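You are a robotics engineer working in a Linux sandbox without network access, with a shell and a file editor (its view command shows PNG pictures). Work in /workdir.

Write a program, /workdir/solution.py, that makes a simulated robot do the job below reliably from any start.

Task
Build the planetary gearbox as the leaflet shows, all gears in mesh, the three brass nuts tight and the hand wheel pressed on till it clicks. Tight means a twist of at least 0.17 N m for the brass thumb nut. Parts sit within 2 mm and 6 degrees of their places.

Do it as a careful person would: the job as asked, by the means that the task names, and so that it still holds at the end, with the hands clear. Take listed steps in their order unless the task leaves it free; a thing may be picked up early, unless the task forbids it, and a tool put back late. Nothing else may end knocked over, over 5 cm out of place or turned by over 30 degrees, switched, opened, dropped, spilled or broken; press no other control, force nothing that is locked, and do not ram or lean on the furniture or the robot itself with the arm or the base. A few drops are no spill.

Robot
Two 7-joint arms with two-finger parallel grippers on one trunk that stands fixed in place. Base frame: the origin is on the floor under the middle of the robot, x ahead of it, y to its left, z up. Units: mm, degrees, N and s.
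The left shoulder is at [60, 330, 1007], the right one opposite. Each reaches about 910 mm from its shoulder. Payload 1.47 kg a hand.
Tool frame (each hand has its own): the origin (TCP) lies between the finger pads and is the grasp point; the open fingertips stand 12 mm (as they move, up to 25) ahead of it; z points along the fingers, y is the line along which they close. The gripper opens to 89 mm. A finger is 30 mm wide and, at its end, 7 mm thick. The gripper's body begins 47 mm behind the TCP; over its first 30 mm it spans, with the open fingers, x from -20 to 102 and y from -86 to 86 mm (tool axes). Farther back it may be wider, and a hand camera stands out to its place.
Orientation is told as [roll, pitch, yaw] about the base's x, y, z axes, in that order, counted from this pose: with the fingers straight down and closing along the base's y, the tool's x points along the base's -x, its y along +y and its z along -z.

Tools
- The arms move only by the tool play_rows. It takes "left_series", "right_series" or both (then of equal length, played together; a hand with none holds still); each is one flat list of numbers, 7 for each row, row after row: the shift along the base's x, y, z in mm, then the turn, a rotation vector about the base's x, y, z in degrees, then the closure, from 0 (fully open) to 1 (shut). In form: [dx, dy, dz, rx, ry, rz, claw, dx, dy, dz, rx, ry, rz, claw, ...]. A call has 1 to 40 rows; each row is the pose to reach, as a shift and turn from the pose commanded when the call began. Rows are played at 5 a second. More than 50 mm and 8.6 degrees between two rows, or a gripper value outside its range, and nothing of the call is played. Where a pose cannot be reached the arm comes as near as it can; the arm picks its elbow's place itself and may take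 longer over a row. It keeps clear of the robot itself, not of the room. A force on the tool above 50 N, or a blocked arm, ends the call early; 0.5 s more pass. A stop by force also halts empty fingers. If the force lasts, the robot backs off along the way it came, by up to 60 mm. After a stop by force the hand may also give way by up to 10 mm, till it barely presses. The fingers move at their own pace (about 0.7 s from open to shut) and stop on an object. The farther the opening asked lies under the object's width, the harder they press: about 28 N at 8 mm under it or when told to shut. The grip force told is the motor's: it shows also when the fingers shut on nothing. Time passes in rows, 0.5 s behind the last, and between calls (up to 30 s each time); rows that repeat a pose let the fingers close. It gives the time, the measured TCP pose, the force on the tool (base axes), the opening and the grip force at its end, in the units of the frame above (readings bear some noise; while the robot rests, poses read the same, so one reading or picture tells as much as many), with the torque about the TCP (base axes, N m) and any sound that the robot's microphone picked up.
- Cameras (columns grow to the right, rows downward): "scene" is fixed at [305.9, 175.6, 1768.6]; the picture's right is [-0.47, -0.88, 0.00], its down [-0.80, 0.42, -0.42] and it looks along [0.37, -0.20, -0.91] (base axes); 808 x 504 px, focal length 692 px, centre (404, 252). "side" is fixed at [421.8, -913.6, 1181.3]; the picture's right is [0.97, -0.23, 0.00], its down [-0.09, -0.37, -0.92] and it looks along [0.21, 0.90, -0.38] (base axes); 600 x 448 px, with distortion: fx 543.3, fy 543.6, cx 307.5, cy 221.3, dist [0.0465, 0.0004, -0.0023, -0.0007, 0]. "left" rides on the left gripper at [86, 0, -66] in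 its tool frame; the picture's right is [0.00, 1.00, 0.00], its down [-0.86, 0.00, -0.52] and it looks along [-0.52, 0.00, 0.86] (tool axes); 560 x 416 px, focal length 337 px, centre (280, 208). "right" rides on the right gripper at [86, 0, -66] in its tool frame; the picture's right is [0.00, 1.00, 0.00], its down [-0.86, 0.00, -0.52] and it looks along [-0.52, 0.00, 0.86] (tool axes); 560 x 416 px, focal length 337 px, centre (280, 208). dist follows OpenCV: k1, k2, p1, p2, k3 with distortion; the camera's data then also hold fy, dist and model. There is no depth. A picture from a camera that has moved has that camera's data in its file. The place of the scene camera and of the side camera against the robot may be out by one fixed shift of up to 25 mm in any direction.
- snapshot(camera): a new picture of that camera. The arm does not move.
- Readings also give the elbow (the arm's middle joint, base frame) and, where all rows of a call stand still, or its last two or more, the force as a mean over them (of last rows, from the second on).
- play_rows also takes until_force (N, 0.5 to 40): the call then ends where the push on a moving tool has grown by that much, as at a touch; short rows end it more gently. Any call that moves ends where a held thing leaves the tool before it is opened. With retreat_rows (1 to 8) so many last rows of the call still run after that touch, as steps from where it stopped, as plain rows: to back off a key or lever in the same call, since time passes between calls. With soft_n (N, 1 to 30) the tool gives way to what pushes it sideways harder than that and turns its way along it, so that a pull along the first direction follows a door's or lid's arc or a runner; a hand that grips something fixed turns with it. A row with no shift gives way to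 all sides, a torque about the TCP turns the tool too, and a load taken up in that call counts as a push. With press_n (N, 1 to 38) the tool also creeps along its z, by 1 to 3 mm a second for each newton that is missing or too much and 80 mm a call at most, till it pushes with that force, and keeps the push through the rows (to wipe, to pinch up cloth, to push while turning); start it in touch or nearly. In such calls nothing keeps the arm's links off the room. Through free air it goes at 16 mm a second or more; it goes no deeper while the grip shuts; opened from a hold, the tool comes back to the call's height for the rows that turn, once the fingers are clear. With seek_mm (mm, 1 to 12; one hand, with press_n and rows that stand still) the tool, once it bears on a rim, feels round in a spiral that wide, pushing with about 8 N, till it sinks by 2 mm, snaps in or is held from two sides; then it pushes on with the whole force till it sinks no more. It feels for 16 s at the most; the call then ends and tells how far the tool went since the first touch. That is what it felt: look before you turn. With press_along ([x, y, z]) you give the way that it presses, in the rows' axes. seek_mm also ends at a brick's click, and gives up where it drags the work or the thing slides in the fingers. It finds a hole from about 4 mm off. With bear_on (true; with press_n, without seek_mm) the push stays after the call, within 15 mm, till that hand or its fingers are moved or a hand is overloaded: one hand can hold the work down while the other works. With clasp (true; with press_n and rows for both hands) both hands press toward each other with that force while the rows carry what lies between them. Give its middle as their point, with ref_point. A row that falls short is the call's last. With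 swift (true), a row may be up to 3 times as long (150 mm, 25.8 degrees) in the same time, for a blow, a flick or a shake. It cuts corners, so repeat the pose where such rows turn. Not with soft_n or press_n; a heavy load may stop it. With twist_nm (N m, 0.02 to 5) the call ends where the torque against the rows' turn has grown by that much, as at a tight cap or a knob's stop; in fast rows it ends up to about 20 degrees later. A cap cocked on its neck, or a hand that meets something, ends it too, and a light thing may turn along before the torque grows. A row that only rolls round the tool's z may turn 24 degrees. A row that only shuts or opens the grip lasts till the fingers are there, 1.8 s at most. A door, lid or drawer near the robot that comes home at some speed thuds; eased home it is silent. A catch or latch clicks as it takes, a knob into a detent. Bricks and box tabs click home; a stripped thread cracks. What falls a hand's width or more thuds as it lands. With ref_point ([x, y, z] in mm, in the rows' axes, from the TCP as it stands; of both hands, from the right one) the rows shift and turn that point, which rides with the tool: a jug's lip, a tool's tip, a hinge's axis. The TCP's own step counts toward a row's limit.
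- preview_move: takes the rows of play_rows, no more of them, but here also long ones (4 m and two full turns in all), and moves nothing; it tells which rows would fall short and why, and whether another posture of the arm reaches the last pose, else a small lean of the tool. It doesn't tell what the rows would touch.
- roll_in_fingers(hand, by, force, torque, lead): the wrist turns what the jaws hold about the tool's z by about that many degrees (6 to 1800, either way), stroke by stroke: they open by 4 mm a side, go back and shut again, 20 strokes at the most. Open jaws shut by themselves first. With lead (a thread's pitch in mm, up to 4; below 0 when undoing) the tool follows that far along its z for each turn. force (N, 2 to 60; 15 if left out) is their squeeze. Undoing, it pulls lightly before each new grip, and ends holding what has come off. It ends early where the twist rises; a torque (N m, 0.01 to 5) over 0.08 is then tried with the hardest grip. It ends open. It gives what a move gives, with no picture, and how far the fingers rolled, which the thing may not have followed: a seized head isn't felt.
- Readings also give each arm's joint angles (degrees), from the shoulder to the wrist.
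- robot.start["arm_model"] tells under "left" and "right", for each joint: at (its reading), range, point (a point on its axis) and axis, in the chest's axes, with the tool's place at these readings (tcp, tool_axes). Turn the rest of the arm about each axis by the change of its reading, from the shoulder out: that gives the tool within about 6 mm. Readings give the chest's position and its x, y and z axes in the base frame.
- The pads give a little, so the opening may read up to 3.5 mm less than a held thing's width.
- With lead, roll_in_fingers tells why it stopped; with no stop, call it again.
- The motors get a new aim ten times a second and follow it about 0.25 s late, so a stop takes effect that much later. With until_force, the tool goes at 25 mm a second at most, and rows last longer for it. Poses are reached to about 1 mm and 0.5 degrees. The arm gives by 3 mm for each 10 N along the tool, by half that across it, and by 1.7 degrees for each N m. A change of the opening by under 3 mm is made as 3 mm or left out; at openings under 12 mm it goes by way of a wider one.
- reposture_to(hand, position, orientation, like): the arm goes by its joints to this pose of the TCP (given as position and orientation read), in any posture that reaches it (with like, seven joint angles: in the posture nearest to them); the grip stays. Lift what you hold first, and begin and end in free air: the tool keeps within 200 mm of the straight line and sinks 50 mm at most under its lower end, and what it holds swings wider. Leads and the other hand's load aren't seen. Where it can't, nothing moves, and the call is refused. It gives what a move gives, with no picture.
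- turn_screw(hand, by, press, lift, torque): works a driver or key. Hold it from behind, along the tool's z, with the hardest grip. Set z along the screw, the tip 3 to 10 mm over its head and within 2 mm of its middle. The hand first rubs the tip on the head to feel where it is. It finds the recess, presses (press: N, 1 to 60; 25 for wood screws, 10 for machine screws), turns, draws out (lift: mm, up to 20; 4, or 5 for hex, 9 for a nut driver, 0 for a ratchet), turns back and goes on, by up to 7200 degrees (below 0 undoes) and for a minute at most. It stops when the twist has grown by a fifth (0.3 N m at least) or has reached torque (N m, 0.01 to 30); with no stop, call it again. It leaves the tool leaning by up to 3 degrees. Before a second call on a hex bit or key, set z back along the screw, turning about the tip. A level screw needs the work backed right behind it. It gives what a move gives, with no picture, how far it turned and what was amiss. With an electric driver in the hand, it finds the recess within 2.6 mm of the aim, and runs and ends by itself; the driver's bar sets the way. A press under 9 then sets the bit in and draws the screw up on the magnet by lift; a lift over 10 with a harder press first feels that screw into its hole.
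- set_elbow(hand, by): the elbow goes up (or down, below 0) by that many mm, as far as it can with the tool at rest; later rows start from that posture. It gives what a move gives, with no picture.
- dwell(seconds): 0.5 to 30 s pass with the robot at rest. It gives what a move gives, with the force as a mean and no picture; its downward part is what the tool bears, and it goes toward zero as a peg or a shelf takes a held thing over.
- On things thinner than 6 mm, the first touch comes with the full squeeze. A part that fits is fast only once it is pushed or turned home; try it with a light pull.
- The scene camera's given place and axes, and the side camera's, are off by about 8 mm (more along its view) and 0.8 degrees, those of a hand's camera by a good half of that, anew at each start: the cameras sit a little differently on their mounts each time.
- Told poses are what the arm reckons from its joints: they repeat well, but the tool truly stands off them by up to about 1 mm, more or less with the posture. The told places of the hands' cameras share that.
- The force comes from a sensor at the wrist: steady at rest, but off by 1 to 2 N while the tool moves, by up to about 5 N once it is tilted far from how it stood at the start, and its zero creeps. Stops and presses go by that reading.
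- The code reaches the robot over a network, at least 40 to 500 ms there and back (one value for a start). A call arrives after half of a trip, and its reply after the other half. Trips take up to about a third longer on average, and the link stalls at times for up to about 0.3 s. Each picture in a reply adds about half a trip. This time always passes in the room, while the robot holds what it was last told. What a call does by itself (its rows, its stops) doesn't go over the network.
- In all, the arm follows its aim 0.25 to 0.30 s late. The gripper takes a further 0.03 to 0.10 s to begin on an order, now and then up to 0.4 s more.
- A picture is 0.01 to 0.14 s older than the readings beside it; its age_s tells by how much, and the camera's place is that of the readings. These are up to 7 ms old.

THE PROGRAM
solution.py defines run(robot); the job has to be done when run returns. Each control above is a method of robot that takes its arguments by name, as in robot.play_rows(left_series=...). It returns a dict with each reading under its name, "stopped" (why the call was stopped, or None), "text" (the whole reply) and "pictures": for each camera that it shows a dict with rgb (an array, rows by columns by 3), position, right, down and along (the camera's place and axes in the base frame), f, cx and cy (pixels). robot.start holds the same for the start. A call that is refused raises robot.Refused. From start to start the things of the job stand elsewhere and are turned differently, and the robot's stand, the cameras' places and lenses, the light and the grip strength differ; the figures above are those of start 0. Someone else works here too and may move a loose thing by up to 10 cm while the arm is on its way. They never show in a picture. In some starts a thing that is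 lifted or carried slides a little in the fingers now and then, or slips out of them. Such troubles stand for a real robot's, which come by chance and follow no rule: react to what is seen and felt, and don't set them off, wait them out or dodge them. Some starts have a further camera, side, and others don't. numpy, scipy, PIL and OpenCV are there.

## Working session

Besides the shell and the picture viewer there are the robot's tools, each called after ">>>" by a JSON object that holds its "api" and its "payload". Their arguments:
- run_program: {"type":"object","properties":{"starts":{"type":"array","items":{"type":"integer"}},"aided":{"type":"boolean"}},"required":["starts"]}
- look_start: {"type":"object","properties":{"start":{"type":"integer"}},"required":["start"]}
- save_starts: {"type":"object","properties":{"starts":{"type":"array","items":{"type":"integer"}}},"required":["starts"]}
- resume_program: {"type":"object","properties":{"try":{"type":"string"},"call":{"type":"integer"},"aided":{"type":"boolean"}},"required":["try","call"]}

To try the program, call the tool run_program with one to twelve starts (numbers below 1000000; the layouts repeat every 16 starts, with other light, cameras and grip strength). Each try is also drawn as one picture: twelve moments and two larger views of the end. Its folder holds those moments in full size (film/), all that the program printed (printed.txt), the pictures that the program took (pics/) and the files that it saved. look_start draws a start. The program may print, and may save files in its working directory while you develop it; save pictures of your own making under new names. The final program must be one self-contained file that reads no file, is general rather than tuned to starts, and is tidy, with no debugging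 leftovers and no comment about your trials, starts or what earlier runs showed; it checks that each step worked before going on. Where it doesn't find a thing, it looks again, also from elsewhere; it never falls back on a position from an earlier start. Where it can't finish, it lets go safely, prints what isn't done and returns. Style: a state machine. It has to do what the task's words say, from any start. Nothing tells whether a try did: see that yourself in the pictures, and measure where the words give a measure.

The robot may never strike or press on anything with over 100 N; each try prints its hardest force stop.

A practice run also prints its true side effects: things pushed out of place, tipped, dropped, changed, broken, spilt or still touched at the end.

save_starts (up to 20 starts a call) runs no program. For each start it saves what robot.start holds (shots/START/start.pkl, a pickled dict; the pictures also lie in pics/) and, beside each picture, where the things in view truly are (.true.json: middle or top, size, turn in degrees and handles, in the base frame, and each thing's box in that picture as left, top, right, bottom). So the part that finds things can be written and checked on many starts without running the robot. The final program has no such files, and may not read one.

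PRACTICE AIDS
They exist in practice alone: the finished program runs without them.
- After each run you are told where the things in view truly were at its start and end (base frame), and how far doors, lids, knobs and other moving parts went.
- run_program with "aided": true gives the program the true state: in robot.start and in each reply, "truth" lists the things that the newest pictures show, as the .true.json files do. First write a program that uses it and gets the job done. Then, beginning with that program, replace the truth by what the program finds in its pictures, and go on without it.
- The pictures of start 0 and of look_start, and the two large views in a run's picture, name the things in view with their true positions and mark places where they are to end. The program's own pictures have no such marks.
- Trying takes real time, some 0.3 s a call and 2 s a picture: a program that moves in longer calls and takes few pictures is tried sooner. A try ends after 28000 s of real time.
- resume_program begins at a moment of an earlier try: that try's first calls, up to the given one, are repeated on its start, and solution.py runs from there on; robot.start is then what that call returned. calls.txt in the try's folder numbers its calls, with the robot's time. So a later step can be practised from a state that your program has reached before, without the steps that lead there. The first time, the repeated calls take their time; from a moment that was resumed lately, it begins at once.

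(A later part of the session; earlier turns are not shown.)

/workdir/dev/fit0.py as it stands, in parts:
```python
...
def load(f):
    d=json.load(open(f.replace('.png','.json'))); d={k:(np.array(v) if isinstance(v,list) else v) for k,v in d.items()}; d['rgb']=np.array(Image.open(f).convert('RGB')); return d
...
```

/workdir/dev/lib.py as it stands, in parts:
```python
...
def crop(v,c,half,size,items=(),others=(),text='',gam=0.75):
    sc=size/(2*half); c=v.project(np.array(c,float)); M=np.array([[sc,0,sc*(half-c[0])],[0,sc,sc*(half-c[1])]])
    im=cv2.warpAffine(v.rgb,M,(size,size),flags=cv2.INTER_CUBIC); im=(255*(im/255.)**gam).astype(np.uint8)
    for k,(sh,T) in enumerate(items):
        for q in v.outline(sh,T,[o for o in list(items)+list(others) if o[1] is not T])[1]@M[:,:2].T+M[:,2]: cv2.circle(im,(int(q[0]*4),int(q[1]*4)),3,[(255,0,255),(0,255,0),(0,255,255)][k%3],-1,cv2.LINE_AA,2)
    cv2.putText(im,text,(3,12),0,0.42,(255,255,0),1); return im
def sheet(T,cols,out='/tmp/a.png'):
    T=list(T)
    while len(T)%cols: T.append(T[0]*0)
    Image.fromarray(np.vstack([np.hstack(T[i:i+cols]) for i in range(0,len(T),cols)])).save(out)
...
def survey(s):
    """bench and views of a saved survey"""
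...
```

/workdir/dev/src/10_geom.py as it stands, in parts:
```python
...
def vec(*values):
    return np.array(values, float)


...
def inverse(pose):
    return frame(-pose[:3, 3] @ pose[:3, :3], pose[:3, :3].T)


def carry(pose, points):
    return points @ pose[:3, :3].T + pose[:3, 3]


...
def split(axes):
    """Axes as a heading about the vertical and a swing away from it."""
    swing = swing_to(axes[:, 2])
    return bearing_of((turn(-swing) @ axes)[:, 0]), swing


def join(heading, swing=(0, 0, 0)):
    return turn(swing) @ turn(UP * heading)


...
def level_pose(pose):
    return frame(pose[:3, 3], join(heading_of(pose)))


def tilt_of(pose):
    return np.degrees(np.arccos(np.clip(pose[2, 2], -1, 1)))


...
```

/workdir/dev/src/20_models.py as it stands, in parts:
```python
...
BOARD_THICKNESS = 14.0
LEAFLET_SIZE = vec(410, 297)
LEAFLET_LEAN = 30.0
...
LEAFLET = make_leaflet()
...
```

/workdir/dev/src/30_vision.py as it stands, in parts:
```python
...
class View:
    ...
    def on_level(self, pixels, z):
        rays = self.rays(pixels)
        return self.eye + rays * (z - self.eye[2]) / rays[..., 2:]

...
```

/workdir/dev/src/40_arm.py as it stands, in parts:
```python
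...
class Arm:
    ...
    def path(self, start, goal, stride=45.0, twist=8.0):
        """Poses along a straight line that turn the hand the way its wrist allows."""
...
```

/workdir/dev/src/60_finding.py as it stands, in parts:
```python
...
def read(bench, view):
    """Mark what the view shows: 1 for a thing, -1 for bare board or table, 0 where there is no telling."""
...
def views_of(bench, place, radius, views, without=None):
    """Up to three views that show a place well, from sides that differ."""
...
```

```bash
cd /workdir/dev/src; cat 60_finding.py
```

```text
# ---------------------------------------------------------------- finding things

# Colours are log ratios of red and of blue to green, counted from those of the board; shadows hardly change them.
WOOD = vec(0.33, -0.28)
GREY = vec(0.16, 0.04)
HUES = {"teal": 180, "blue": 135, "yellow": -76, "orange": -37, "red": -2}
TINTS = {
    RING: ("teal",), OUTPUT_CARRIER: ("blue",), MIDDLE_CARRIER: ("yellow",), NUT: ("yellow", "grey"),
    PLANET: ("orange",), WHEEL: ("red",), BASE: ("grey",), COVER: ("grey",), STAND: ("grey",),
    LARGE_BEARING: ("grey",), SUN: ("grey",), SMALL_BEARING: ("grey", "red"), SPACER: ("grey",),
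}
SHINY = (LARGE_BEARING, SMALL_BEARING, SUN)


def disc(radius):
    return cv2.getStructuringElement(cv2.MORPH_ELLIPSE, (2 * int(round(radius)) + 1,) * 2)


def opened(mask, radius):
    return cv2.morphologyEx(mask.astype(np.uint8), cv2.MORPH_OPEN, disc(radius))


def wood_colour(view):
    """The commonest colour among the brighter pixels of a wide picture."""
    colours = view.chroma[view.light > np.median(view.light)]
    counts, *edges = np.histogram2d(*colours.T, bins=50, range=[(-1, 1), (-1.4, 0.6)])
    peak = np.unravel_index(cv2.GaussianBlur(counts, (0, 0), 1).argmax(), counts.shape)
    guess = vec(edges[0][peak[0]], edges[1][peak[1]]) + 0.02
    return np.median(colours[norm(colours - guess, axis=1) < 0.1], 0)


def find_board(view):
    """The pose of the board's top in a wide picture; its known length tells how far below the camera it is."""
    wood = wood_colour(view)
    brightness = np.median(view.light[norm(view.chroma - wood, axis=2) < 0.08])
    green = (norm(view.chroma - wood + WOOD, axis=2) < 0.14) & (view.light > brightness - 0.9)
    count, labels, stats, _ = cv2.connectedComponentsWithStats(opened(green, 3))
    for label in 1 + np.argsort(-stats[1:, cv2.CC_STAT_AREA])[:3]:
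        spots = view.on_level(np.argwhere(labels == label)[:, ::-1], view.eye[2] - 1000)
        corners = cv2.boxPoints(cv2.minAreaRect(spots[:, :2].astype(np.float32)))
        short, long = sorted((corners[1] - corners[0], corners[2] - corners[1]), key=norm)
        middle = view.eye + (vec(*corners.mean(0), spots[0, 2]) - view.eye) * 2 * BOARD_HALF[1] / norm(long)
        if abs(norm(short) / norm(long) - BOARD_HALF[0] / BOARD_HALF[1]) < 0.05:
            pose = frame(middle, join(wrap(bearing_of(short), 180)))
            pose = fit(BOARD, pose, [view], vec(30, 30, 30, 0.01, 0.01, 5), spans=(5, 4, 3, 2))
            if support(BOARD, pose, [view]) > 0.3:
                return pose
    return None


def find_leaflet(view, board):
    """The leaflet's pose, from the step between paper and wood along its lower edge and its sides."""
    paper = np.clip(norm(view.chroma - wood_colour(view), axis=2) / 0.2, 0, 1).astype(np.float32)
    half = LEAFLET_SIZE[0] / 2
    border = [(0, y, 0, 0, 1) for y in np.linspace(-half + 8, half - 8, 24)]
    border += [(0, side * half, z, -side, 0) for z in np.linspace(10, 130, 8) for side in (1, -1)]
    border = np.array(border)
    inward = np.c_[0 * border[:, 0], border[:, 3:]] * 5
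    places = carry(board, np.array([(BOARD_HALF[0] + x, y, -BOARD_THICKNESS)
                                    for x in range(5, 160, 4) for y in range(-240, 241, 5)]))
    best = (-1, None)
    for heading in np.arange(-26, 26.1, 2) + heading_of(board):
        axes = turn(UP * heading) @ turn((0, LEAFLET_LEAN, 0))
        inner, outer = (view.lookup(paper, places[:, None] + (border[:, :3] + way) @ axes.T)
                        for way in (inward, -inward))
        step = (inner - outer).mean(1)
        if step.max() > best[0]:
            best = (step.max(), frame(places[step.argmax()], axes))
    return fit(LEAFLET, best[1], [view], vec(5, 5, 0.01, 0.01, 0.01, 1), spans=(3, 2, 2))


def read(bench, view):
    """Mark what the view shows: 1 for a thing, -1 for bare board or table, 0 where there is no telling."""
    to_board = inverse(bench.board)
    eye = carry(to_board, view.eye).astype(np.float32)
    rays = (view.rays(view.pixels()) @ to_board[:3, :3].T).astype(np.float32)
    top, foot = (eye[:2] + rays[..., :2] * (z - eye[2]) / np.minimum(rays[..., 2:], -0.05)
                 for z in (0, -BOARD_THICKNESS))
    fringe = 1.5 + 1.5 / view.scale(view.on_level(view.centre, bench.level))
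    depth, foot_depth = (np.minimum(*np.moveaxis(BOARD_HALF - abs(spots), -1, 0)) for spots in (top, foot))
    on_board, on_table = depth > fringe, depth < -fringe
    view.on_side = ~on_board & (foot_depth > -fringe)
    clear = ~masked_off(bench, view)
    view.known = clear & (on_board | cv2.inRange(foot, *map(tuple, bench.table)).astype(bool))
    chroma, light, wood = against_background(view, view.known & on_board, view.known & on_table & ~view.on_side)
    along = chroma @ wood / (wood @ wood)
    from_board = np.maximum(length(chroma) / 0.09, light / 0.6)
    from_wood = length(chroma - np.clip(along, 0.9, 1.35)[..., None] * wood) / 0.19
    from_either = length(chroma - np.clip(along, 0, 1.5)[..., None] * wood) / 0.2
    apart = np.where(on_board, from_board, np.where(on_table, from_wood, from_either))
    usual = cv2.medianBlur(cv2.resize(light, None, fx=1 / 12, fy=1 / 12, interpolation=cv2.INTER_AREA), 5)
    dimness = cv2.resize(np.clip(usual, -0.6, 0.3), light.shape[::-1]) - light
    apart = np.maximum(apart, dimness / np.where(view.on_side, 1.8, 1.05))
    view.foreground = np.clip(4 * (apart - 1), np.clip(4 * dimness - 1.5, -1, -0.1), 1).astype(np.float32) * view.known
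    view.wooden = np.where(clear, np.where((from_wood < 1) & (light > -1), 1, -1), 0).astype(np.float32)
    offset = chroma - GREY.astype(np.float32)
    nearest = np.argmax([offset @ polar(1, angle)[:2].astype(np.float32) for angle in HUES.values()], 0)
    coloured = length(offset) > 0.3
    view.tints = {name: np.uint8(coloured & (nearest == k)) for k, name in enumerate(HUES)}
    view.tints["grey"] = np.uint8(~coloured)
    view.likeness = {}


def length(image):
    return np.hypot(image[..., 0], image[..., 1])


def against_background(view, on_board, on_table):
    """The view's colours and brightness counted from the bare board's, and the colour of the wood."""
    areas = [area[::3, ::3] for area in (on_board, on_table)]
    board, wood = (np.median(view.chroma[::3, ::3][area], 0) if area.sum() > 400 else None for area in areas)
    if board is None:
        board = 0 * WOOD if wood is None else wood - WOOD
    if wood is None or norm(wood - board - WOOD) > 0.2:
        wood = board + WOOD
    lights = view.light[::3, ::3][areas[0] | areas[1]]
    brightness = np.percentile(lights, 60) if len(lights) else np.median(view.light)
    return view.chroma - np.float32(board), view.light - np.float32(brightness), np.float32(wood - board)


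def table_around(bench, views):
    """How far the table's top goes on before and beside the board, as far as that matters."""
    table = bench.table.copy()
    for end, axis in ((0, 0), (0, 1), (1, 1)):
        away = np.arange(8, 170.0)
        local = np.full((len(away), 60, 3), -BOARD_THICKNESS)
        local[..., axis] = (2 * end - 1) * (BOARD_HALF[axis] + away[:, None])
        local[..., 1 - axis] = np.linspace(-1, 1, 60) * BOARD_HALF[1 - axis]
        votes = sum(view.lookup(view.wooden, carry(bench.board, local)).sum(1) for view in views)
        table[end, axis] = local[max(np.cumsum(votes).argmax() - 2, 0), 0, axis]
    return table


def masked_off(bench, view):
    """The pixels taken up by the hand and the leaflet."""
    coarse = view.pixels(4)
    rays = view.rays(coarse.reshape(-1, 2))
    to_sheet = inverse(bench.leaflet)
    eye, local = carry(to_sheet, view.eye), rays @ to_sheet[:3, :3].T
    spot = eye - local * eye[0] / np.maximum(local[:, :1], 1e-3)
    mask = (abs(spot[:, 1:] - (0, LEAFLET_SIZE[1] / 2)) < LEAFLET_SIZE / 2 + 9).all(1)
    mask |= view.behind_fingers(view.eye + 400 * rays, margin=2.5)
    mask = mask.reshape(coarse.shape[:2]).astype(np.float32)
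    return cv2.resize(mask, view.light.shape[::-1]) > 0.2


def likeness(view, shape):
    """The foreground, where it has the colour of a part. Bright steel mirrors the ground, so that counts less."""
    key = TINTS[shape], shape in SHINY
    if key not in view.likeness:
        matching = np.any([view.tints[tint] for tint in TINTS[shape]], 0)
        values = np.where(matching | (view.foreground < 0), view.foreground, -0.15 * view.foreground)
        view.likeness[key] = np.maximum(values, -0.4 if shape in SHINY else -1)
    return view.likeness[key]


def cell_of(shape):
    return max(0.7, shape.size / 16)


def square_grid(count):
    steps = np.arange(-count, count + 1.0)
    return np.stack(np.meshgrid(steps, steps), -1)


def facing_plane(view, place):
    """Two directions across the line of sight to a place."""
    sight = unit(place - view.eye)
    across = unit(np.cross(view.axes[:, 1], sight))
    return np.array([across, np.cross(sight, across)])


def silhouette(view, shape, pose, points):
    """Which of the points lie on a line of sight through the part."""
    to_part = inverse(pose)
    beyond = carry(to_part, view.eye + 2 * (points.reshape(-1, 3) - view.eye))
    return shape.hides(beyond, carry(to_part, view.eye), margin=0.3).reshape(points.shape[:-1])


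def likely_poses(shape, near, reach, views, attitudes, levels):
    """For each attitude the resting pose whose silhouettes cover most of the part's colour, the best first."""
    step = cell_of(shape)
    inner = int(shape.size / step) + 2
    outer = int((reach + 25) / step)
    shifts = square_grid(int(reach / step)).reshape(-1, 2) * step
    shifts = np.c_[shifts, 0 * shifts[:, 0]][norm(shifts, axis=1) <= reach]
    levels, patches = levels(near + shifts, shape.radius), []
    for view in views:
        basis = facing_plane(view, near)
        patch = view.lookup(likeness(view, shape), near + square_grid(inner + outer) @ basis * step)
        patches.append((view, basis, patch, near + square_grid(inner) @ basis * step))
    found = []
    for axes in attitudes:
        pose = frame(near - axes[:, 2] * shape.height / 2, axes)
        lowest = shape.lowest(pose)
        moves = np.vstack([shifts[where] + UP * (level - lowest) for level, where in levels])
        total = np.zeros(len(moves))
        for view, basis, patch, plane in patches:
            cover = cv2.matchTemplate(patch, silhouette(view, shape, pose, plane).astype(np.float32), cv2.TM_CCORR)
            sight = near - view.eye
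            cells = moves @ basis.T / step / (1 + moves @ sight / (sight @ sight))[:, None]
            columns, rows = np.clip(np.round(cells).astype(int) + outer, 0, 2 * outer).T
            total += cover[rows, columns]
        found.append((total.max(), shifted(pose, moves[total.argmax()])))
    return [pose for _, pose in sorted(found, key=lambda item: -item[0])]


def best_heading(shape, pose, views, others, span=2):
    if not shape.period:
        return pose
    step = np.degrees(0.7 * span / views[0].scale(pose[:3, 3]) / min(shape.radius, 50))
    turns = np.linspace(0, shape.period, int(np.ceil(shape.period / step)), endpoint=False)
    return max((pose @ spin(angle) for angle in turns), key=lambda p: support(shape, p, views, others, span))


class Match:
    """A part fitted to the views from a rough pose, and rated by how well they bear it out."""

    def __init__(self, shape, pose, views, others, slack, spans):
        self.shape = shape
        self.pose, seen = fit_with_play(shape, pose, views, slack, spans, others)
        shares = np.concatenate([confirmed(view, shape, pose, others) for pose, view in zip(seen, views)])
        self.support = shares.sum() / max(len(shares), 25)
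        evidence = max((shares - 0.25).sum() / len(views), 1)
        self.discord = max(norm((pose - self.pose)[:3, 3]) for pose in seen)
        values, tinted = np.concatenate([coverage(shape, pose, view) for pose, view in zip(seen, views)], 1)
        self.fill = values.sum() / max(np.maximum(abs(values), 0.2).sum(), 1)
        self.area = np.maximum(values, 0).sum() * cell_of(shape) ** 2 / len(views)
        self.coloured = tinted.sum() > 0.06 * (values > 0).sum()
        self.standing = tilt_of(self.pose) < 0.1
        self.merit = (0.6 * self.support + 0.25 * np.log(evidence) + 0.15 * self.fill + 0.2 * np.log(max(self.area, 1))
                      - 0.05 * max(self.discord - 1, 0) + 0.05 * self.standing)

    @property
    def likely(self):
        return self.support > 0.4 and self.fill > 0.15 and self.coloured and self.discord < 5

    @property
    def sure(self):
        return self.likely and self.support > 0.56 and self.fill > 0.3


def coverage(shape, pose, view):
    """The likeness within a part's silhouette, and where that shows the part's main tint."""
    step, middle = cell_of(shape), shape.middle(pose)
    plane = middle + square_grid(int(shape.size / step) + 2) @ facing_plane(view, middle) * step
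    values, tinted = (view.lookup(image, plane) for image in (likeness(view, shape), view.tints[TINTS[shape][0]]))
    return np.array([values, tinted * (values > 0)])[:, silhouette(view, shape, pose, plane)]


def settled(bench, shape, pose, views, others):
    """The match for a pose that is nearly right; a part that stands on the board or the table stands level."""
    slack = vec(6, 6, 4 if len(views) > 1 else 0.2, 6, 6, 20)
    match = Match(shape, pose, views, others, slack, (4, 3, 2, 2))
    if shape.reversible and tilt_of(match.pose) > 90:
        match.pose = shape.reversed(match.pose)
    middle = shape.middle(match.pose)
    floor = float(bench.floor(middle))
    if tilt_of(match.pose) < 12 and abs(middle[2] - shape.height / 2 - floor) < 4.5:
        upright = level_pose(shifted(match.pose, middle - match.pose[:3, 3]))
        upright[2, 3] = floor
        standing = Match(shape, upright, views, others, vec(6, 6, 0.001, 0.001, 0.001, 20), (4, 3, 2, 2))
        feet = carry(standing.pose, shape.skin[shape.skin[:, 2] < BOARD_THICKNESS - 1])
        if standing.support > match.support - 0.06 and bench.floor(feet + (middle - feet) * 0.1).max() <= floor:
            return standing
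    return match


def refine(bench, shape, pose, views, others):
    """The match for a rough pose. One view alone cannot tell a part's height."""
    slack = vec(6, 6, 4 if len(views) > 1 else 0.2, 6, 6, 20)
    wide = int(np.clip(3 * views[0].scale(pose[:3, 3]), 3, 8))
    pose = best_heading(shape, pose, views, others, wide)
    pose, seen = fit_with_play(shape, pose, views, slack, (wide, wide, 4, 3), others)
    return settled(bench, shape, pose @ inverse(seen[0]) @ best_heading(shape, seen[0], views[:1], others), views, others)


def flat_attitudes(shape):
    return [np.eye(3)] + ([] if shape.reversible else [turn((180, 0, 0))])


def leaning_attitudes(shape):
    tilts = (8, 16, 26) if shape.radius > 45 else range(15, 91 if shape.reversible else 151, 15)
    return [turn(polar(tilt, way)) for tilt in tilts for way in range(0, 360, 20)]


def search(bench, shape, near, reach, views, attitudes, without=None):
    """The best match of a part lying near a place in one of the attitudes."""
    poses = []
    for pose in likely_poses(shape, near, reach, views, attitudes, bench.levels):
        apart = all(angle_between(pose[:3, 2], other[:3, 2]) > 300 / shape.size for other in poses)
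        if len(poses) < 5 and apart:
            poses.append(pose)
    others = bench.blockers(near, without)
    return max((refine(bench, shape, pose, views, others) for pose in poses), key=lambda match: match.merit)


def polish(bench, match, views, without=None):
    """Shake a match out of the false fits that look-alike edges offer."""
    shape, random = match.shape, np.random.default_rng(0)
    others = bench.blockers(shape.middle(match.pose), without)
    since_better = 0
    while since_better < (8 if match.sure else 20) and match.support < 0.8:
        step = random.normal(size=6) * np.repeat((1.6, 130 / shape.size), 3)
        other = refine(bench, shape, nudged(match.pose, shape.middle(match.pose), np.eye(3), step), views, others)
        since_better = 0 if other.merit > match.merit + 0.015 else since_better + 1
        match = max(match, other, key=lambda match: match.merit)
    return match


def views_of(bench, place, radius, views, without=None):
    """Up to three views that show a place well, from sides that differ."""
    points = place + np.array([polar(radius, angle, z) for angle in range(0, 360, 45) for z in (-6, 10)])
    others = [item for item in bench.blockers(place, without) if norm((item[1][:3, 3] - place)[:2]) > radius + 10]
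    rated = [(view.shows(points, others).mean(), view) for view in views]
    rated = [(share ** 4 * unit(view.eye - place)[2] / norm(view.eye - place), view)
             for share, view in rated if share > 0.6]
    chosen = []
    for _, view in sorted(rated, key=lambda item: -item[0]):
        if len(chosen) < 3 and all(angle_between(view.eye - place, other.eye - place) > 12 for other in chosen):
            chosen.append(view)
    return chosen


def stamp(mask, view, thing):
    """Mark the pixels that a thing accounts for."""
    points = carry(thing.pose, thing.shape.skin)
    radius = (3.5 + thing.doubt) * view.scale(thing.middle)
    pixels = view.project(points)
    pixels = pixels[((pixels > -radius) & (pixels < view.size + radius)).all(1)]
    for x, y in np.unique(np.round(pixels / 2).astype(int), axis=0) * 2:
        cv2.circle(mask, (int(x), int(y)), int(radius + 1.5), 1, -1)


class Blob:
    """A patch of one colour that nothing known accounts for."""

    def __init__(self, bench, view, tint, mask):
        self.view, self.tint, self.mask = view, tint, mask
        pixels = np.argwhere(mask)[:, ::-1]
        self.spots = view.on_level(pixels, float(bench.floor(view.on_level(pixels.mean(0), bench.level))) + 9)
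        self.place = self.spots.mean(0)
        self.radius = norm(self.spots - self.place, axis=1).max()
        self.area = len(pixels) / view.scale(self.place) ** 2
        self.cut = view.known[cv2.dilate(mask.astype(np.uint8), disc(2)) > 0].mean() < 0.98 or (
            (pixels.min(0) < 2) | (pixels.max(0) > view.size - 3)).any()


def blobs_in(bench, view, explained):
    scale = view.scale(view.on_level(view.centre, bench.level))
    fresh = (view.foreground > 0) & (explained == 0)
    found = []
    for tint, area in view.tints.items():
        mask = cv2.morphologyEx(area * fresh, cv2.MORPH_CLOSE, disc(1.2 * scale))
        count, labels, stats, _ = cv2.connectedComponentsWithStats(opened(mask, 1.6 * scale))
        found += [Blob(bench, view, tint, labels == k) for k in range(1, count) if stats[k, 4] > 45 * scale ** 2]
    return [blob for blob in found if blob.area > 55 and view.on_side[blob.mask].mean() < 0.8]


def identify(bench, blob, views):
    """The best match of any part that a blob may belong to."""
    shapes = [shape for shape, tints in TINTS.items()
              if blob.tint in tints and shape is not BASE and blob.area > 0.3 * shape.radius ** 2]
    if not shapes:
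        return None
    views = views_of(bench, blob.place, min(blob.radius, 45), views) or [blob.view]
    matches = []
    for attitudes in (flat_attitudes, leaning_attitudes):
        for shape in shapes:
            reach = min(abs(blob.radius - shape.radius), 30) + shape.height / 3 + 9
            matches.append(search(bench, shape, blob.place, reach, views, attitudes(shape)))
        matches.sort(key=lambda match: -match.merit - match.coloured)
        if matches[0].sure and matches[0].standing and matches[0].area > 0.7 * blob.area:
            return matches[0]
    matches = [polish(bench, match, views) for match in matches[:3] if match.merit > matches[0].merit - 0.4]
    return max((match for match in matches if match.likely), key=lambda match: match.merit, default=None)


def clutter(bench, blob):
    """A stand-in for something that is no part of the job, to keep the hands off it."""
    shape = Shape("clutter", min(1.5 * blob.radius, 45))
    outline = np.unique(np.round((blob.spots - blob.place)[:, :2] / 4), axis=0) * 4
    shape.skin = np.array([(x, y, z) for x, y in outline for z in np.linspace(2, shape.height, 5)])
    return Thing(shape, frame(blob.place - UP * 9), doubt=2.0)


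def still_there(bench, thing, views):
    """Whether the views leave room for a thing where it was; two of them also correct its pose."""
    views = views_of(bench, thing.middle, min(thing.shape.radius, 45), views, thing)
    if not views or thing.shape not in TINTS:
        return not views
    if len(views) == 1:
        return coverage(thing.shape, thing.pose, views[0])[0].sum() >= 0
    match = settled(bench, thing.shape, thing.pose, views, bench.blockers(thing.middle, thing))
    if match.sure:
        thing.pose, thing.doubt = match.pose, 0.0
    return match.sure


def update(bench, views):
    """Bring the loose things up to date with what the views show."""
    bench.things = [thing for thing in bench.things if still_there(bench, thing, views)]
    explained = {view: np.zeros(view.light.shape, np.uint8) for view in views}
    for view, thing in itertools.product(views, bench.around()):
        stamp(explained[view], view, thing)
    blobs = [blob for view in views for blob in blobs_in(bench, view, explained[view])]
    unknown = []
    for blob in sorted(blobs, key=lambda blob: (blob.cut, blob.tint == "grey", -blob.area)):
        if (explained[blob.view][blob.mask] > 0).mean() > 0.5:
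            continue
        if sum(norm(other.place - blob.place) < 15 for other in unknown) > 1:
            continue
        match = identify(bench, blob, views)
        if match and not bench.overlaps(match.shape, match.pose):
            thing = bench.add(match.shape, match.pose)
            for view in views:
                stamp(explained[view], view, thing)
        else:
            unknown.append(blob)
    for blob in unknown:
        votes = [view.lookup(view.foreground * (1 - explained[view]), blob.spots[None, ::3]).mean() for view in views]
        if blob.area > 120 and sum(vote > 0.3 for vote in votes) > 1 and sum(votes) > 0:
            bench.things.append(clutter(bench, blob))
            for view in views:
                stamp(explained[view], view, bench.things[-1])
```

```bash
cd /workdir/dev; cat src/70_setup.py; cat lib.py xdev.py mk.sh exp4.py t_find.py par.sh
```

```text
# ---------------------------------------------------------------- getting about and looking

FINGERS_SHUT = 24.8


class Worker:
    """Both arms at the bench: moving about safely and looking at things."""

    def __init__(self, robot):
        self.robot = robot
        self.arms = [Arm(robot, "left"), Arm(robot, "right")]
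        self.bench = None

    def travel(self, arm, goal, opening=None, load=None, without=None):
        """Take the hand to a pose over everything in the way, with the other arm parked."""
        for other in self.arms:
            if other is not arm and norm(other.aim[:3, 3] - other.rest_pose()[:3, 3]) > 30:
                self.park(other)
        gap = arm.gap if opening is None else max(opening, arm.gap)
        if not arm.follow(self.bench.route(arm, goal, gap, load, without), opening):
            raise Trouble(f"the {arm.side} arm did not get through")

    def park(self, arm):
        if not arm.follow(self.bench.route(arm, arm.rest_pose(), arm.gap)):
            raise Trouble(f"the {arm.side} arm did not get back")
        if abs(arm.reading("joint angles")[2]) > 15:
            arm.reposture()

    def look(self, arm):
        view = arm.look()
        read(self.bench, view)
        return view

    def look_from(self, arm, pose, opening=WIDEST):
        self.travel(arm, pose, opening)
        return self.look(arm)

    def overhead(self, arm, target, distance, lean=31):
        """A pose with the camera more or less straight above a target."""
        return arm.within_reach(arm.viewpoint(target, distance, arm.azimuth(target), arm.lean(target, lean)))

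    def wide_views(self):
        """Views of the whole bench: from the scene camera first, then from the raised hands."""
        for _ in range(2):
            yield View(self.robot.snapshot(camera="scene")["pictures"]["scene"])
        for arm in self.arms:
            ahead = arm.shoulder * (1, 0, 1) + (540, 0, 200)
            if arm.move(arm.within_reach(frame(ahead, tool_axes(0, (0, -38, 0)))), 0):
                yield arm.look()
            arm.reposture()

    def find_bench(self):
        for view in self.wide_views():
            board = find_board(view)
            if board is not None:
                bench = Bench(board)
                bench.leaflet = find_leaflet(view, board)
                read(bench, view)
                match = find_base(bench, view, board[:3, 3], 200)
                if match.likely:
                    bench.base = Thing(BASE, match.pose)
                    self.bench = bench
                    return
        raise Trouble("the board and the base are not to be seen")

    def calibrate_hand(self, arm):
        """Find the hand camera's true mount from views all round the base, and the board's height by touch."""
        bench = self.bench
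        for distance in (330, 290, 370):
            arm.mount = np.eye(4)
            views = [self.look_from(arm, self.overhead(arm, bench.base.pose[:3, 3], distance))]
            matches = [find_base(bench, views[0], bench.base.pose[:3, 3], 120, range(-40, 41, 20))]
            if not matches[0].likely:
                continue
            bench.follow_base(matches[0].pose)
            heading = heading_of(bench.base.pose)
            for pose in bench.viewpoints(arm, carry(bench.base.pose, UP * HOUSING_TOP), 215)[::2]:
                views.append(self.look_from(arm, pose))
                matches.append(find_base(bench, views[-1], bench.base.pose[:3, 3], 45, (-6, 6), [heading]))
            views, sightings = zip(*[(view, match.pose) for view, match in zip(views, matches) if match.likely])
            pose, arm.mount = calibrate(views, sightings, bench.base.pose, level_known=False)
            if len(views) < 4 or min(support(BASE, pose, [view]) for view in views) < 0.45:
                continue
            bench.follow_base(pose)
            read(bench, views[0])
            level = self.touch_board(arm, views[0])
            pose, arm.mount = calibrate(views, [pose] * len(views), shifted(pose, UP * (level - bench.level)), True)
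            bench.follow_base(pose)
            return list(views)
        raise Trouble(f"the {arm.side} camera could not be set on the base")

    def touch_board(self, arm, view):
        """The height of the board, felt with shut fingers on a spot that the view shows to be bare."""
        bench = self.bench
        around = np.array([polar(r, angle) for r in (0, 10, 20, 30) for angle in range(0, 360, 20)])
        spots = carry(bench.board, np.array([(x, y, 0) for x in range(-115, 0, 10) for y in range(-250, 251, 10)]))
        bare = (view.lookup(view.foreground, spots[:, None] + around) < -0.5).mean(1)
        tools = [frame(spot + UP * fingertip(0), tool_axes(arm.azimuth(spot)))
                 for spot in spots[np.lexsort((norm(spots - bench.base.middle, axis=1), -np.round(bare, 1)))]]
        tried = []
        for tool in tools:
            above = shifted(tool, UP * 16)
            if len(tried) > 2 or any(norm(tool[:3, 3] - place) < 30 for place in tried) or not arm.reaches(above, 20):
                continue
            if bench.clearance(above, 0, bench.cloud(tool[:3, 3], 200)) < 14:
                continue
            tried.append(tool[:3, 3])
            self.travel(arm, above, 0)
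            arm.shift(-UP * 30, stride=1.2, until_force=4)
            arm.shift(-UP * 1.5)
            level, felt = arm.pose[2, 3] - FINGERS_SHUT, arm.force[2] > 1.5
            arm.shift(UP * 30)
            if felt and abs(level - bench.level) < 9:
                return level
        raise Trouble("the board could not be felt")

    def survey_poses(self, arm, shift=0):
        places = [(-192, 110, 310, 22), (-192, 330, 310, 22), (60, 330, 330, 31), (60, 110, 330, 31)]
        return [self.overhead(arm, carry(self.bench.board, vec(x, arm.sign * (y + shift), 0)), distance, lean)
                for x, y, distance, lean in places]


def find_base(bench, view, near, reach, heights=(0,), headings=range(0, 90, 10)):
    """The best match of the base in one view, standing at one of the heights above the board as known."""
    matches = []
    for level in bench.level + np.array(heights):
        middle = view.on_level(view.project(near * FLAT + UP * (bench.level + 20)), level + 20) + UP * 22
        pose = likely_poses(BASE, middle, reach, [view], [join(heading) for heading in headings],
                            lambda middles, _: [(level, slice(None))])[0]
        slack = vec(30, 30, 15 if len(heights) > 1 else 0.1, 0.1, 0.1, 30)
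        matches += [Match(BASE, pose @ spin(quarter), [view], (), slack, (9, 7, 5, 4, 3, 2))
                    for quarter in range(0, 360, 90)]
    return max(matches, key=lambda match: match.support)
"""dev: load the sources as one module"""
import glob,pickle,sys,os,time,json
for _f in sorted(glob.glob('/workdir/dev/src/*.py')): exec(compile(open(_f).read(),_f,'exec'))
from PIL import Image
np.set_printoptions(suppress=True,precision=2,linewidth=200)
def lv(f,mount=None):
    p=pickle.load(open(f,'rb'))
    if 'png' in p: p['rgb']=cv2.imdecode(p['png'],1)
    return View(p,p.get('mount') if mount is None else mount,frame(p['tcp'],p['R']) if 'tcp' in p else None,p.get('gap',0))
def ps(T): return f"{T[:3,3].round(2)} h{heading_of(T):.1f} t{tilt_of(T):.1f}"
def crop(v,c,half,size,items=(),others=(),text='',gam=0.75):
    sc=size/(2*half); c=v.project(np.array(c,float)); M=np.array([[sc,0,sc*(half-c[0])],[0,sc,sc*(half-c[1])]])
    im=cv2.warpAffine(v.rgb,M,(size,size),flags=cv2.INTER_CUBIC); im=(255*(im/255.)**gam).astype(np.uint8)
    for k,(sh,T) in enumerate(items):
        for q in v.outline(sh,T,[o for o in list(items)+list(others) if o[1] is not T])[1]@M[:,:2].T+M[:,2]: cv2.circle(im,(int(q[0]*4),int(q[1]*4)),3,[(255,0,255),(0,255,0),(0,255,255)][k%3],-1,cv2.LINE_AA,2)
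    cv2.putText(im,text,(3,12),0,0.42,(255,255,0),1); return im
def sheet(T,cols,out='/tmp/a.png'):
    T=list(T)
    while len(T)%cols: T.append(T[0]*0)
    Image.fromarray(np.vstack([np.hstack(T[i:i+cols]) for i in range(0,len(T),cols)])).save(out)
def truth(i):
    T={}
    for f in glob.glob(f'/workdir/shots/{i%16}/pics/*.true.json'):
        d=json.load(open(f)); d=d if isinstance(d,list) else [x for x in d.values() if isinstance(x,list)][0]
        for t in d: T[(t['name'],tuple(t['centre']))]=t
    return sorted(T.values(),key=lambda t:t['name']!='gearbox base')
NAMES={'gearbox base':BASE,'large bearing':LARGE_BEARING,'output carrier':OUTPUT_CARRIER,'middle carrier':MIDDLE_CARRIER,'planet gear':PLANET,'ring gear':RING,'input sun gear':SUN,'gearbox cover':COVER,'small bearing':SMALL_BEARING,'shaft spacer':SPACER}
def survey(s):
    """bench and views of a saved survey"""
    d=f'/workdir/runs/014_start{s}'
    if not os.path.exists(d): d=f'/workdir/runs/013_start{s}'
    S=pickle.load(open(d+'/S.pkl','rb')); b=Bench(S['board']); b.leaflet=S['leaflet']; b.base=Thing(BASE,S['right']['base']); V=[]
    b.board[2,3]=b.base.pose[2,3]; b.leaflet[2,3]=b.board[2,3]-14
    if not os.path.exists(d+'/S2.pkl'):
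        for side in ('left','right'):
            C=[lv(f'{d}/v{n:03d}.pkl',np.eye(4)) for n in S[side]['cal']]
            for v in C: read(b,v)
            M=[find_base(b,v,b.base.pose[:3,3],45,(-12,0,12),[0]).pose for v in C]; P=b.base.pose
            P,S[side]['mount']=calibrate(C,M,shifted(P,UP*((754 if '013' in d else S[side]['base'][2,3]+2)-P[2,3])),True); b.follow_base(P)
        V=[lv(f'{d}/v{n:03d}.pkl',S[side]['mount']) for side in ('left','right') for n in S[side]['cal']+S[side]['sur']]
        B=fit(BOARD,b.board,V,vec(10,10,.01,.01,.01,2),(10,7,5,3,2))
        pickle.dump((S,B,B@inverse(b.board)@b.leaflet,b.base.pose),open(d+'/S2.pkl','wb'))
    S,b.board,b.leaflet,b.base.pose=pickle.load(open(d+'/S2.pkl','rb'))
    V=[lv(f'{d}/v{n:03d}.pkl',S[side]['mount']) for side in ('left','right') for n in S[side]['cal']+S[side]['sur']]
    U=[v for k,v in enumerate(V) if k%9>4]
    for v in U: read(b,v)
    b.table=table_around(b,U)
    for v in V: read(b,v)
    return b,V
# ---- dev helpers
import pickle, traceback, time
np.set_printoptions(suppress=True, precision=2, linewidth=200)
LOG=open('log.txt','w')
def log(*a): print(*a,file=LOG,flush=True)
def ps(T): return f"{T[:3,3].round(2)} h{heading_of(T):.1f} t{tilt_of(T):.1f}"
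def st(a,tag,text=False):
    r=a.reply; log(f"  {tag} t{r['clock']} p{a.pose[:3,3]} F{a.force} M{a.reading('moment')} g{a.gap}/{a.reading('gripper_force')}",(r['stopped'] or '')[:60],{k:v for k,v in r.items() if not k.startswith(('left','right','chest','stopped','text','clock','pict','truth','arm_model'))} or '')
    if text: log('    TEXT',r['text'].split('left_position')[0][:420].replace('\n',' | '))
NPIC=[0]
def _look(a):
    p=a.robot.snapshot(camera=a.side)['pictures'][a.side]; T=a.pose; NPIC[0]+=1
    q={k:v for k,v in p.items() if k!='rgb'}; q['png']=cv2.imencode('.png',p['rgb'])[1]
    pickle.dump(dict(q,tcp=T[:3,3],R=T[:3,:3],gap=a.gap,mount=a.mount,side=a.side),open(f'v{NPIC[0]:03d}.pkl','wb')); v=View(p,a.mount,T,a.gap); v.n=NPIC[0]; return v
Arm.look=_look
#!/bin/sh
# mk.sh expfile : build a dev solution.py
cd /workdir/dev; cat src/*.py xdev.py "$@" > ../solution.py; python3 -c "compile(open('/workdir/solution.py').read(),'s','exec')"
def run(robot):
    try: go(robot)
    except Exception: log(traceback.format_exc()); print('EXC')
def go(robot):
    w=Worker(robot); S={}
    for a in w.arms: a.reposture()
    w.find_bench(); log('scene',ps(w.bench.board),ps(w.bench.base.pose))
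    for a in w.arms:
        V=w.calibrate_hand(a); log(a.side,len(V),ps(w.bench.base.pose),a.mount[:3,3],rotvec_of(a.mount[:3,:3]),np.array([support(BASE,w.bench.base.pose,[v]) for v in V]),a.reply['clock'])
        U=[w.look_from(a,p,0) for p in w.survey_poses(a)]
        S[a.side]=dict(cal=[v.n for v in V],sur=[v.n for v in U],mount=a.mount,base=w.bench.base.pose)
    pickle.dump(dict(S,board=w.bench.board,leaflet=w.bench.leaflet),open('S.pkl','wb')); w.park(a); log(a.reply['clock'])
from lib import *
for s in map(int,sys.argv[1:]):
    b,V=survey(s); t0=time.time()
    t1=time.time(); update(b,V); t2=time.time()
    left=list(b.things); bad=[]
    for t in truth(s)[1:]:
        sh=NAMES[t['name']]; t['centre']=vec(*t['centre'])-(polar(6.5,t['yaw']+90) if sh.radius>45 else 0); c=min([x for x in left if x.shape is sh],key=lambda x:norm(x.middle-t['centre']),default=None)
        if c is None or norm(c.middle-t['centre'])>(6 if sh.radius>28 else 3): bad.append(f"MISS {sh.name} {t['centre'].round()} {None if c is None else c.middle.round()}")
        else: left.remove(c)
    print(s,'table',b.table.ravel()[[0,1,3]]+b.board[[0,1,1],3].round(),f'upd {t2-t1:.0f}s',bad,'|',[f"{x.shape.name[:6]}{x.middle.round().astype(int)}t{tilt_of(x.pose):.0f}{'?' if x.doubt else ''}" for x in left][:12],flush=True)
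    pickle.dump((b.board,b.leaflet,b.base.pose,[(x.shape.name,x.pose,x.doubt) for x in b.things]),open(f'/workdir/dev/found{s}.pkl','wb'))
#!/bin/bash
# par.sh script args... : split args over 2 procs
export OMP_NUM_THREADS=1 OPENBLAS_NUM_THREADS=1; s=$1; shift; a=(); b=(); i=0; for x in "$@"; do if ((i++%2)); then b+=($x); else a+=($x); fi; done
cd /workdir/dev; python3 $s ${a[@]} > /tmp/p1.txt 2>&1 & python3 $s ${b[@]} > /tmp/p2.txt 2>&1; wait; cat /tmp/p1.txt /tmp/p2.txt
```

View /workdir/start0/pics/000_scene.png

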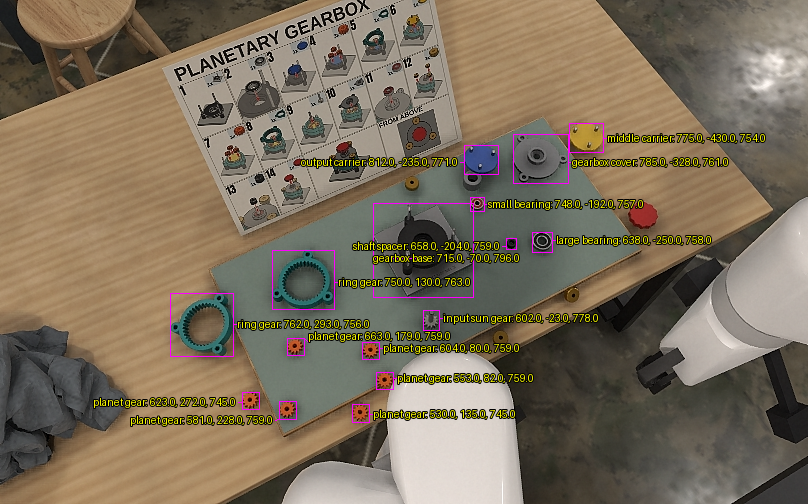

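```bash
cd /workdir; ls runs/012_start0 | head -20; head -12 runs/012_start0/calls.txt | cut -c1-200; tail -5 runs/012_start0/calls.txt| cut -c1-200; cat dev/exp5.py | head -30; cat dev/mkstate.py; grep -il "hardest" -r runs/01[0-2]_start0/*.txt; tail -30 runs/012_start0/log.txt | cut -c1-220
```

```text
calls.txt
end.pkl
film
film.png
log.txt
pics
printed.txt
solution.py
1 3.8 s reposture_to
2 7.8 s reposture_to
3 14.0 s play_rows
4 14.6 s snapshot
5 19.7 s play_rows
6 20.3 s snapshot
7 24.6 s play_rows
8 25.1 s snapshot
9 29.8 s play_rows
10 30.4 s snapshot
11 33.6 s play_rows
12 35.2 s dwell
141 315.1 s play_rows
142 316.8 s play_rows
143 318.4 s play_rows
144 320.1 s play_rows
145 320.6 s snapshot
def run(robot):
    robot.start['pictures']={c:robot.snapshot(camera=c)['pictures'][c] for c in ('left','right')}
    a=Arm(robot,'left'); st(a,'start'); a.opening=0
    a.shift(-UP * 30, stride=1.2, until_force=4); st(a,'touch',True)
    a.shift(-UP * 1.5); st(a,'more'); a.shift(-UP * 1.5); st(a,'more'); a.shift(UP*8); st(a,'up')
    a.shift(-UP * 14, stride=1, until_force=2.5); st(a,'touch'); a.shift(-UP * 2); st(a,'more')
    LOG.flush(); print(open('log.txt').read())
from lib import *
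import base64
d='/workdir/runs/009_start0'; S={}
for side,z in (('left',754.1),('right',754.6)):
    V=[lv(f'{d}/cal{side}{k}.pkl',np.eye(4)) for k in range(4)]
    P,m=calibrate(V,frame((715,-70,z)),np.eye(4)); print(ps(P),m[:3,3],rotvec_of(m[:3,:3]),support(BASE,P,V))
    V=[lv(f'{d}/base{"L" if side=="left" else ""}{k}.pkl',m) for k in range(2)]
    P=fit(BASE,frame((621,-9,z)),V); print(ps(P)); S[side]=(m.tolist(),z,P.tolist())
s=pickle.load(open('/workdir/shots/0/start.pkl','rb'))
S['start']={k:v for k,v in s.items() if k in('arm_model','chest position')}; S['truth']=pickle.load(open('/workdir/runs/008_start16/start.pkl','rb'))['truth']
S['truth']=[{k:t[k] for k in('name','centre','yaw','foot_top_z')} for t in S['truth']]
open('state0.py','w').write('STATE='+repr(S)+'\n')
V=[lv(f'{d}/sun{k}.pkl',np.array(S['right'][0])) for k in '01h']
P=fit(SUN,frame((603,-22.6,754.6),join(127)),V[:2]); print(ps(P),support(SUN,P,V[:2]))
Q=fit(SUN,shifted(P,UP*30),V[2:],vec(3,.3,1.5,.3,4,4),basis=V[2].tool[:3,:3]); print(ps(inverse(V[2].tool)@Q))
sheet([crop(v,SUN.middle(T),70,400,[(SUN,T)]) for v,T in zip(V,(P,P,Q))],3)
runs/010_start0/log.txt
runs/011_start0/log.txt
runs/012_start0/log.txt
  slow(0.3, 0.5) t249.5 p[621.4 -10.2 817.3] F[-0.8 -0.3  0.1] M[0.0, -0.11, 0.01] g31.6/27.8 stopped in row 10 (right hand): the force on the tool change {'stops so far': '3, the hardest at 50 N'}
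   err [-0.8  0.3 -1.2] [-0.  -0.   0.1]
   err [ 0.1 -0.5 -1.1] [0. 0. 0.]
   err [ 0.6  0.5 -1.1] [-0.1 -0.  -0. ]
  press(0.3, 0.5) t258.2 p[621.7 -10.2 817.3] F[-1.8 -2.2  4.5] M[0.07, -0.11, 0.02] g31.6/28.1  {'stops so far': '3, the hardest at 50 N'}
   err [-0.8 -0.2 -0.7] [-0.1  0.1 -0. ]
   err [ 0.1 -0.8 -1.2] [-0.2  0.1 -0. ]
   err [ 0.4  0.4 -1. ] [-0.2  0.1 -0. ]
  seek(0.3, 0.5) t268.0 p[619.1 -10.3 816.8] F[-1.  -0.6  4. ] M[-0.12, -0.05, 0.02] g31.6/27.7 stopped in row 6 (right hand): the force on the tool passed  {'the right tool went since the first touch': [-2.2, -0.2, -0.6
    ['the right tool went since the first touch: [-2.2, -0.2, -0.6]', 'stops so far: 4, the hardest at 50 N', 'stopped in row 6 (right hand): the force on the tool passed its limit at 50 N (the readings are from after th
   err [-1.  -0.1 -0.5] [-0.   0.3 -0.1]
   err [ 0.3  0.4 -0.3] [-0.   0.2 -0.1]
   err [-0.2 -0.7 -0.7] [-0.1  0.2 -0.1]
  wiggle(0.3, 0.5) t278.5 p[622.  -10.1 817.2] F[-2.  -0.4  2.8] M[-0.01, -0.1, 0.02] g31.6/28.0 stopped in row 16 (right hand): the force on the tool change {'stops so far': '4, the hardest at 50 N'}
   err [ 0.3 -0.3 -0.7] [-0.1  0.3 -0.1]
   err [-0.7  0.  -0.6] [-0.1  0.2 -0.1]
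   err [ 0.1 -0.5 -0.8] [-0.1  0.3 -0.1]
  slow(1.5, 0) t288.8 p[622.  -10.2 817. ] F[-1.1 -0.6  0.8] M[0.03, -0.13, 0.01] g31.6/27.7 stopped in row 14 (right hand): the force on the tool change {'stops so far': '4, the hardest at 50 N'}
   err [-0.2 -0.9  0.5] [ 0.2 -0.4  0.4]
   err [ 0.4  0.5 -0.1] [ 0.2 -0.4  0.4]
   err [-0.2 -0.1  0. ] [ 0.2 -0.5  0.4]
  press(1.5, 0) t297.3 p[622.6  -9.8 817.2] F[-2.9 -1.5  5.1] M[0.06, -0.1, 0.03] g31.6/28.3  {'stops so far': '4, the hardest at 50 N'}
   err [-0.2 -0.1 -1.3] [-0.1  0.3 -0.1]
  seek(1.5, 0) t305.9 p[620.4 -11.9 817.4] F[-1.9  1.9  0.7] M[0.32, -0.4, 0.01] g31.6/28.4 stopped in row 6 (right hand): the force on the tool passed  {'the right tool went since the first touch': [-2.7, -2.2, 0.4], 's
    ['the right tool went since the first touch: [-2.7, -2.2, 0.4]', 'stops so far: 5, the hardest at 50 N', 'stopped in row 6 (right hand): the force on the tool passed its limit at 50 N (the readings are from after the
   err [-0.1 -0.2 -0.9] [ 0.1  0.1 -0.1]
  wiggle(1.5, 0) t313.6 p[623.9 -11.  817.1] F[-1.8 -0.4  2. ] M[0.01, -0.13, 0.01] g31.6/27.3 stopped in row 16 (right hand): the force on the tool change {'stops so far': '5, the hardest at 50 N'}
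   err [-0.8 -0.2 -0.4] [ 0.1  0.1 -0.1]
   err [0.8 0.1 0.4] [ 0.1  0.1 -0.1]
   err [-0.5  0.   0.4] [ 0.1  0.1 -0.1]
```

```bash
cd /workdir/dev; cat > /tmp/t.py <<'E'
import sys; sys.path.insert(0,'/workdir/dev')
from lib import *
T=[]
for s in (1,3,4,6):
    b,V=survey(s); B,L,P,F=pickle.load(open(f'found{s}.pkl','rb'))
    for n,p,d in F:
        if p[0,3]>890:
            print(s,n,carry(inverse(L),p[:3,3]),d)
            for v in views_of(b,p[:3,3],10,V)[:2]: T.append(crop(v,p[:3,3],60,240,[(LEAFLET,L)],text=str(s)))
sheet(T,4)
E
python3 /tmp/t.py
```

```text
1 large bearing [  13.87 -209.99   39.29] 0.0
3 large bearing [   7.94 -211.07   48.2 ] 0.0
4 large bearing [ 21.5 205.4  34.6] 0.0
6 large bearing [  13.17 -203.6    44.87] 0.0
```

View /tmp/a.png

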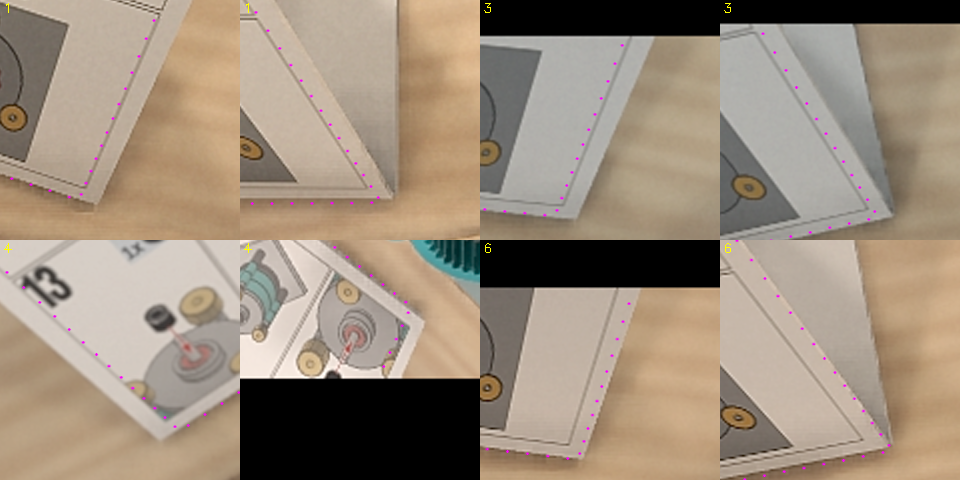

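```bash
cd /workdir/dev/src; python3 - <<'E'
import re
def sub(f,a,b):
    s=open(f).read(); assert s.count(a)==1,(f,a,s.count(a)); open(f,'w').write(s.replace(a,b))
sub('20_models.py','vec(410, 297)','vec(420, 297)')
sub('60_finding.py','''    """The pixels taken up by the hand and the leaflet."""''','''    """The pixels taken up by the hand, the leaflet and the prop behind it."""''')
sub('60_finding.py','''    mask |= view.behind_fingers''','''    foot = carry(inverse(level_pose(bench.leaflet)), view.on_level(coarse.reshape(-1, 2), bench.leaflet[2, 3]))
    mask |= (foot[:, 0] > 0) & (abs(foot[:, 1]) < LEAFLET_SIZE[0] / 2 + 12 + foot[:, 0])
    mask |= view.behind_fingers''')
sub('60_finding.py','''0.05 * self.standing)''','''0.09 * self.standing)''')
E
cd ..; cat > sub.py <<'E'
import os
def sub(f,a,b):
    f=[os.path.join('/workdir/dev/src',x) for x in os.listdir('/workdir/dev/src') if x.startswith(str(f))][0]
    s=open(f).read(); assert s.count(a)==1,(f,a[:60],s.count(a)); open(f,'w').write(s.replace(a,b))
E
cat > /tmp/t.py <<'E'
import sys; sys.path.insert(0,'/workdir/dev')
from lib import *
for s in range(16):
    B,L,P,F=pickle.load(open(f'found{s}.pkl','rb'))
    print(s,P[:2,3].round(),' '.join(f"{n[:2]+n.split()[-1][:2]}{p[0,3]:.0f},{p[1,3]:.0f}"+(f"t{tilt_of(p):.0f}" if tilt_of(p)>3 else '') for n,p,d in F if tilt_of(p)>3 or p[0,3]>760))
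E
python3 /tmp/t.py
```

```text
0 [716. -69.] ouca812,-233t5 mica775,-430 riri760,286t9 nunu831,-112 nunu547,-244t43 coco779,-328 stst789,-205
1 [ 714. -120.] riri803,30 riri776,142 ouca787,-256 plpl769,230 coco802,-473t10 labe815,-183 labe909,-295t86
2 [715.  30.] riri776,292 ouca810,-193 nunu542,38t87 plpl784,377 nunu542,-136t90 coco755,-304t12 stst787,-104 labe545,177t41
3 [ 715. -120.] riri776,142 riri776,17 ouca799,-276t38 hawh639,-449t11 nunu807,-89 plpl811,-188 coco778,-378 stst788,-255 labe927,-322t80
4 [ 714. -170.] riri795,-34 riri771,133 coco793,-478 stst787,-305 spsp842,-225 labe926,40t82
5 [715. -20.] riri776,117 riri776,242 ouca803,-181t6 plpl777,343 coco771,-342t15 stst786,-156 labe548,138t48 nunu518,-248t177
6 [ 715. -171.] riri777,-34 riri777,92 ouca810,-295t38 nunu546,-135t43 plpl803,175 plpl617,155t86 coco778,-429 stst788,-306 smbe546,-410t88 labe924,-356t83
7 [715. -70.] riri776,67 riri775,277t11 plpl816,-72 coco813,-396t14 stst787,-205 smbe545,-49t54 clcl793,92
8 [715. -71.] riri776,67 riri749,284t9 hawh642,-403t9 nunu832,-271 plpl764,167 plpl545,223t52 plpl819,-49 smbe543,-103t46 coco757,-413t12 stst788,-206
9 [699.  45.] riri812,381t13 ouca771,-90 coco765,-282t17 spsp802,40 smbe533,-35t89
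10 [715.  29.] riri777,166 ouca810,-81t5 nunu768,-319 nunu630,-324t16 smbe542,-22t41 coco764,-229 stst789,-106
11 [714. -70.] riri776,67 riri794,273t11 hawh540,-242t21 plpl821,-19 smbe543,-146t45 coco792,-378 stst788,-205
12 [715. -71.] riri777,66 riri824,248t15 ouca788,-206 plpl547,57t59 coco788,-419t10
13 [716.  30.] riri783,209 riri813,373t10 ouca788,-105 plpl548,169t62 plpl544,119t89 plpl636,353t57
14 [702. -67.] riri761,71 riri847,234t11 ouca778,-201 plpl530,25t48 coco756,-387t15 insu860,-318 hawh535,-229t45
15 [ 715. -169.] riri777,-33 riri776,93 nunu545,-459t40 plpl775,191 coco792,-479 stst789,-304 labe542,-161t32 spsp799,-128 nunu515,27t179
```

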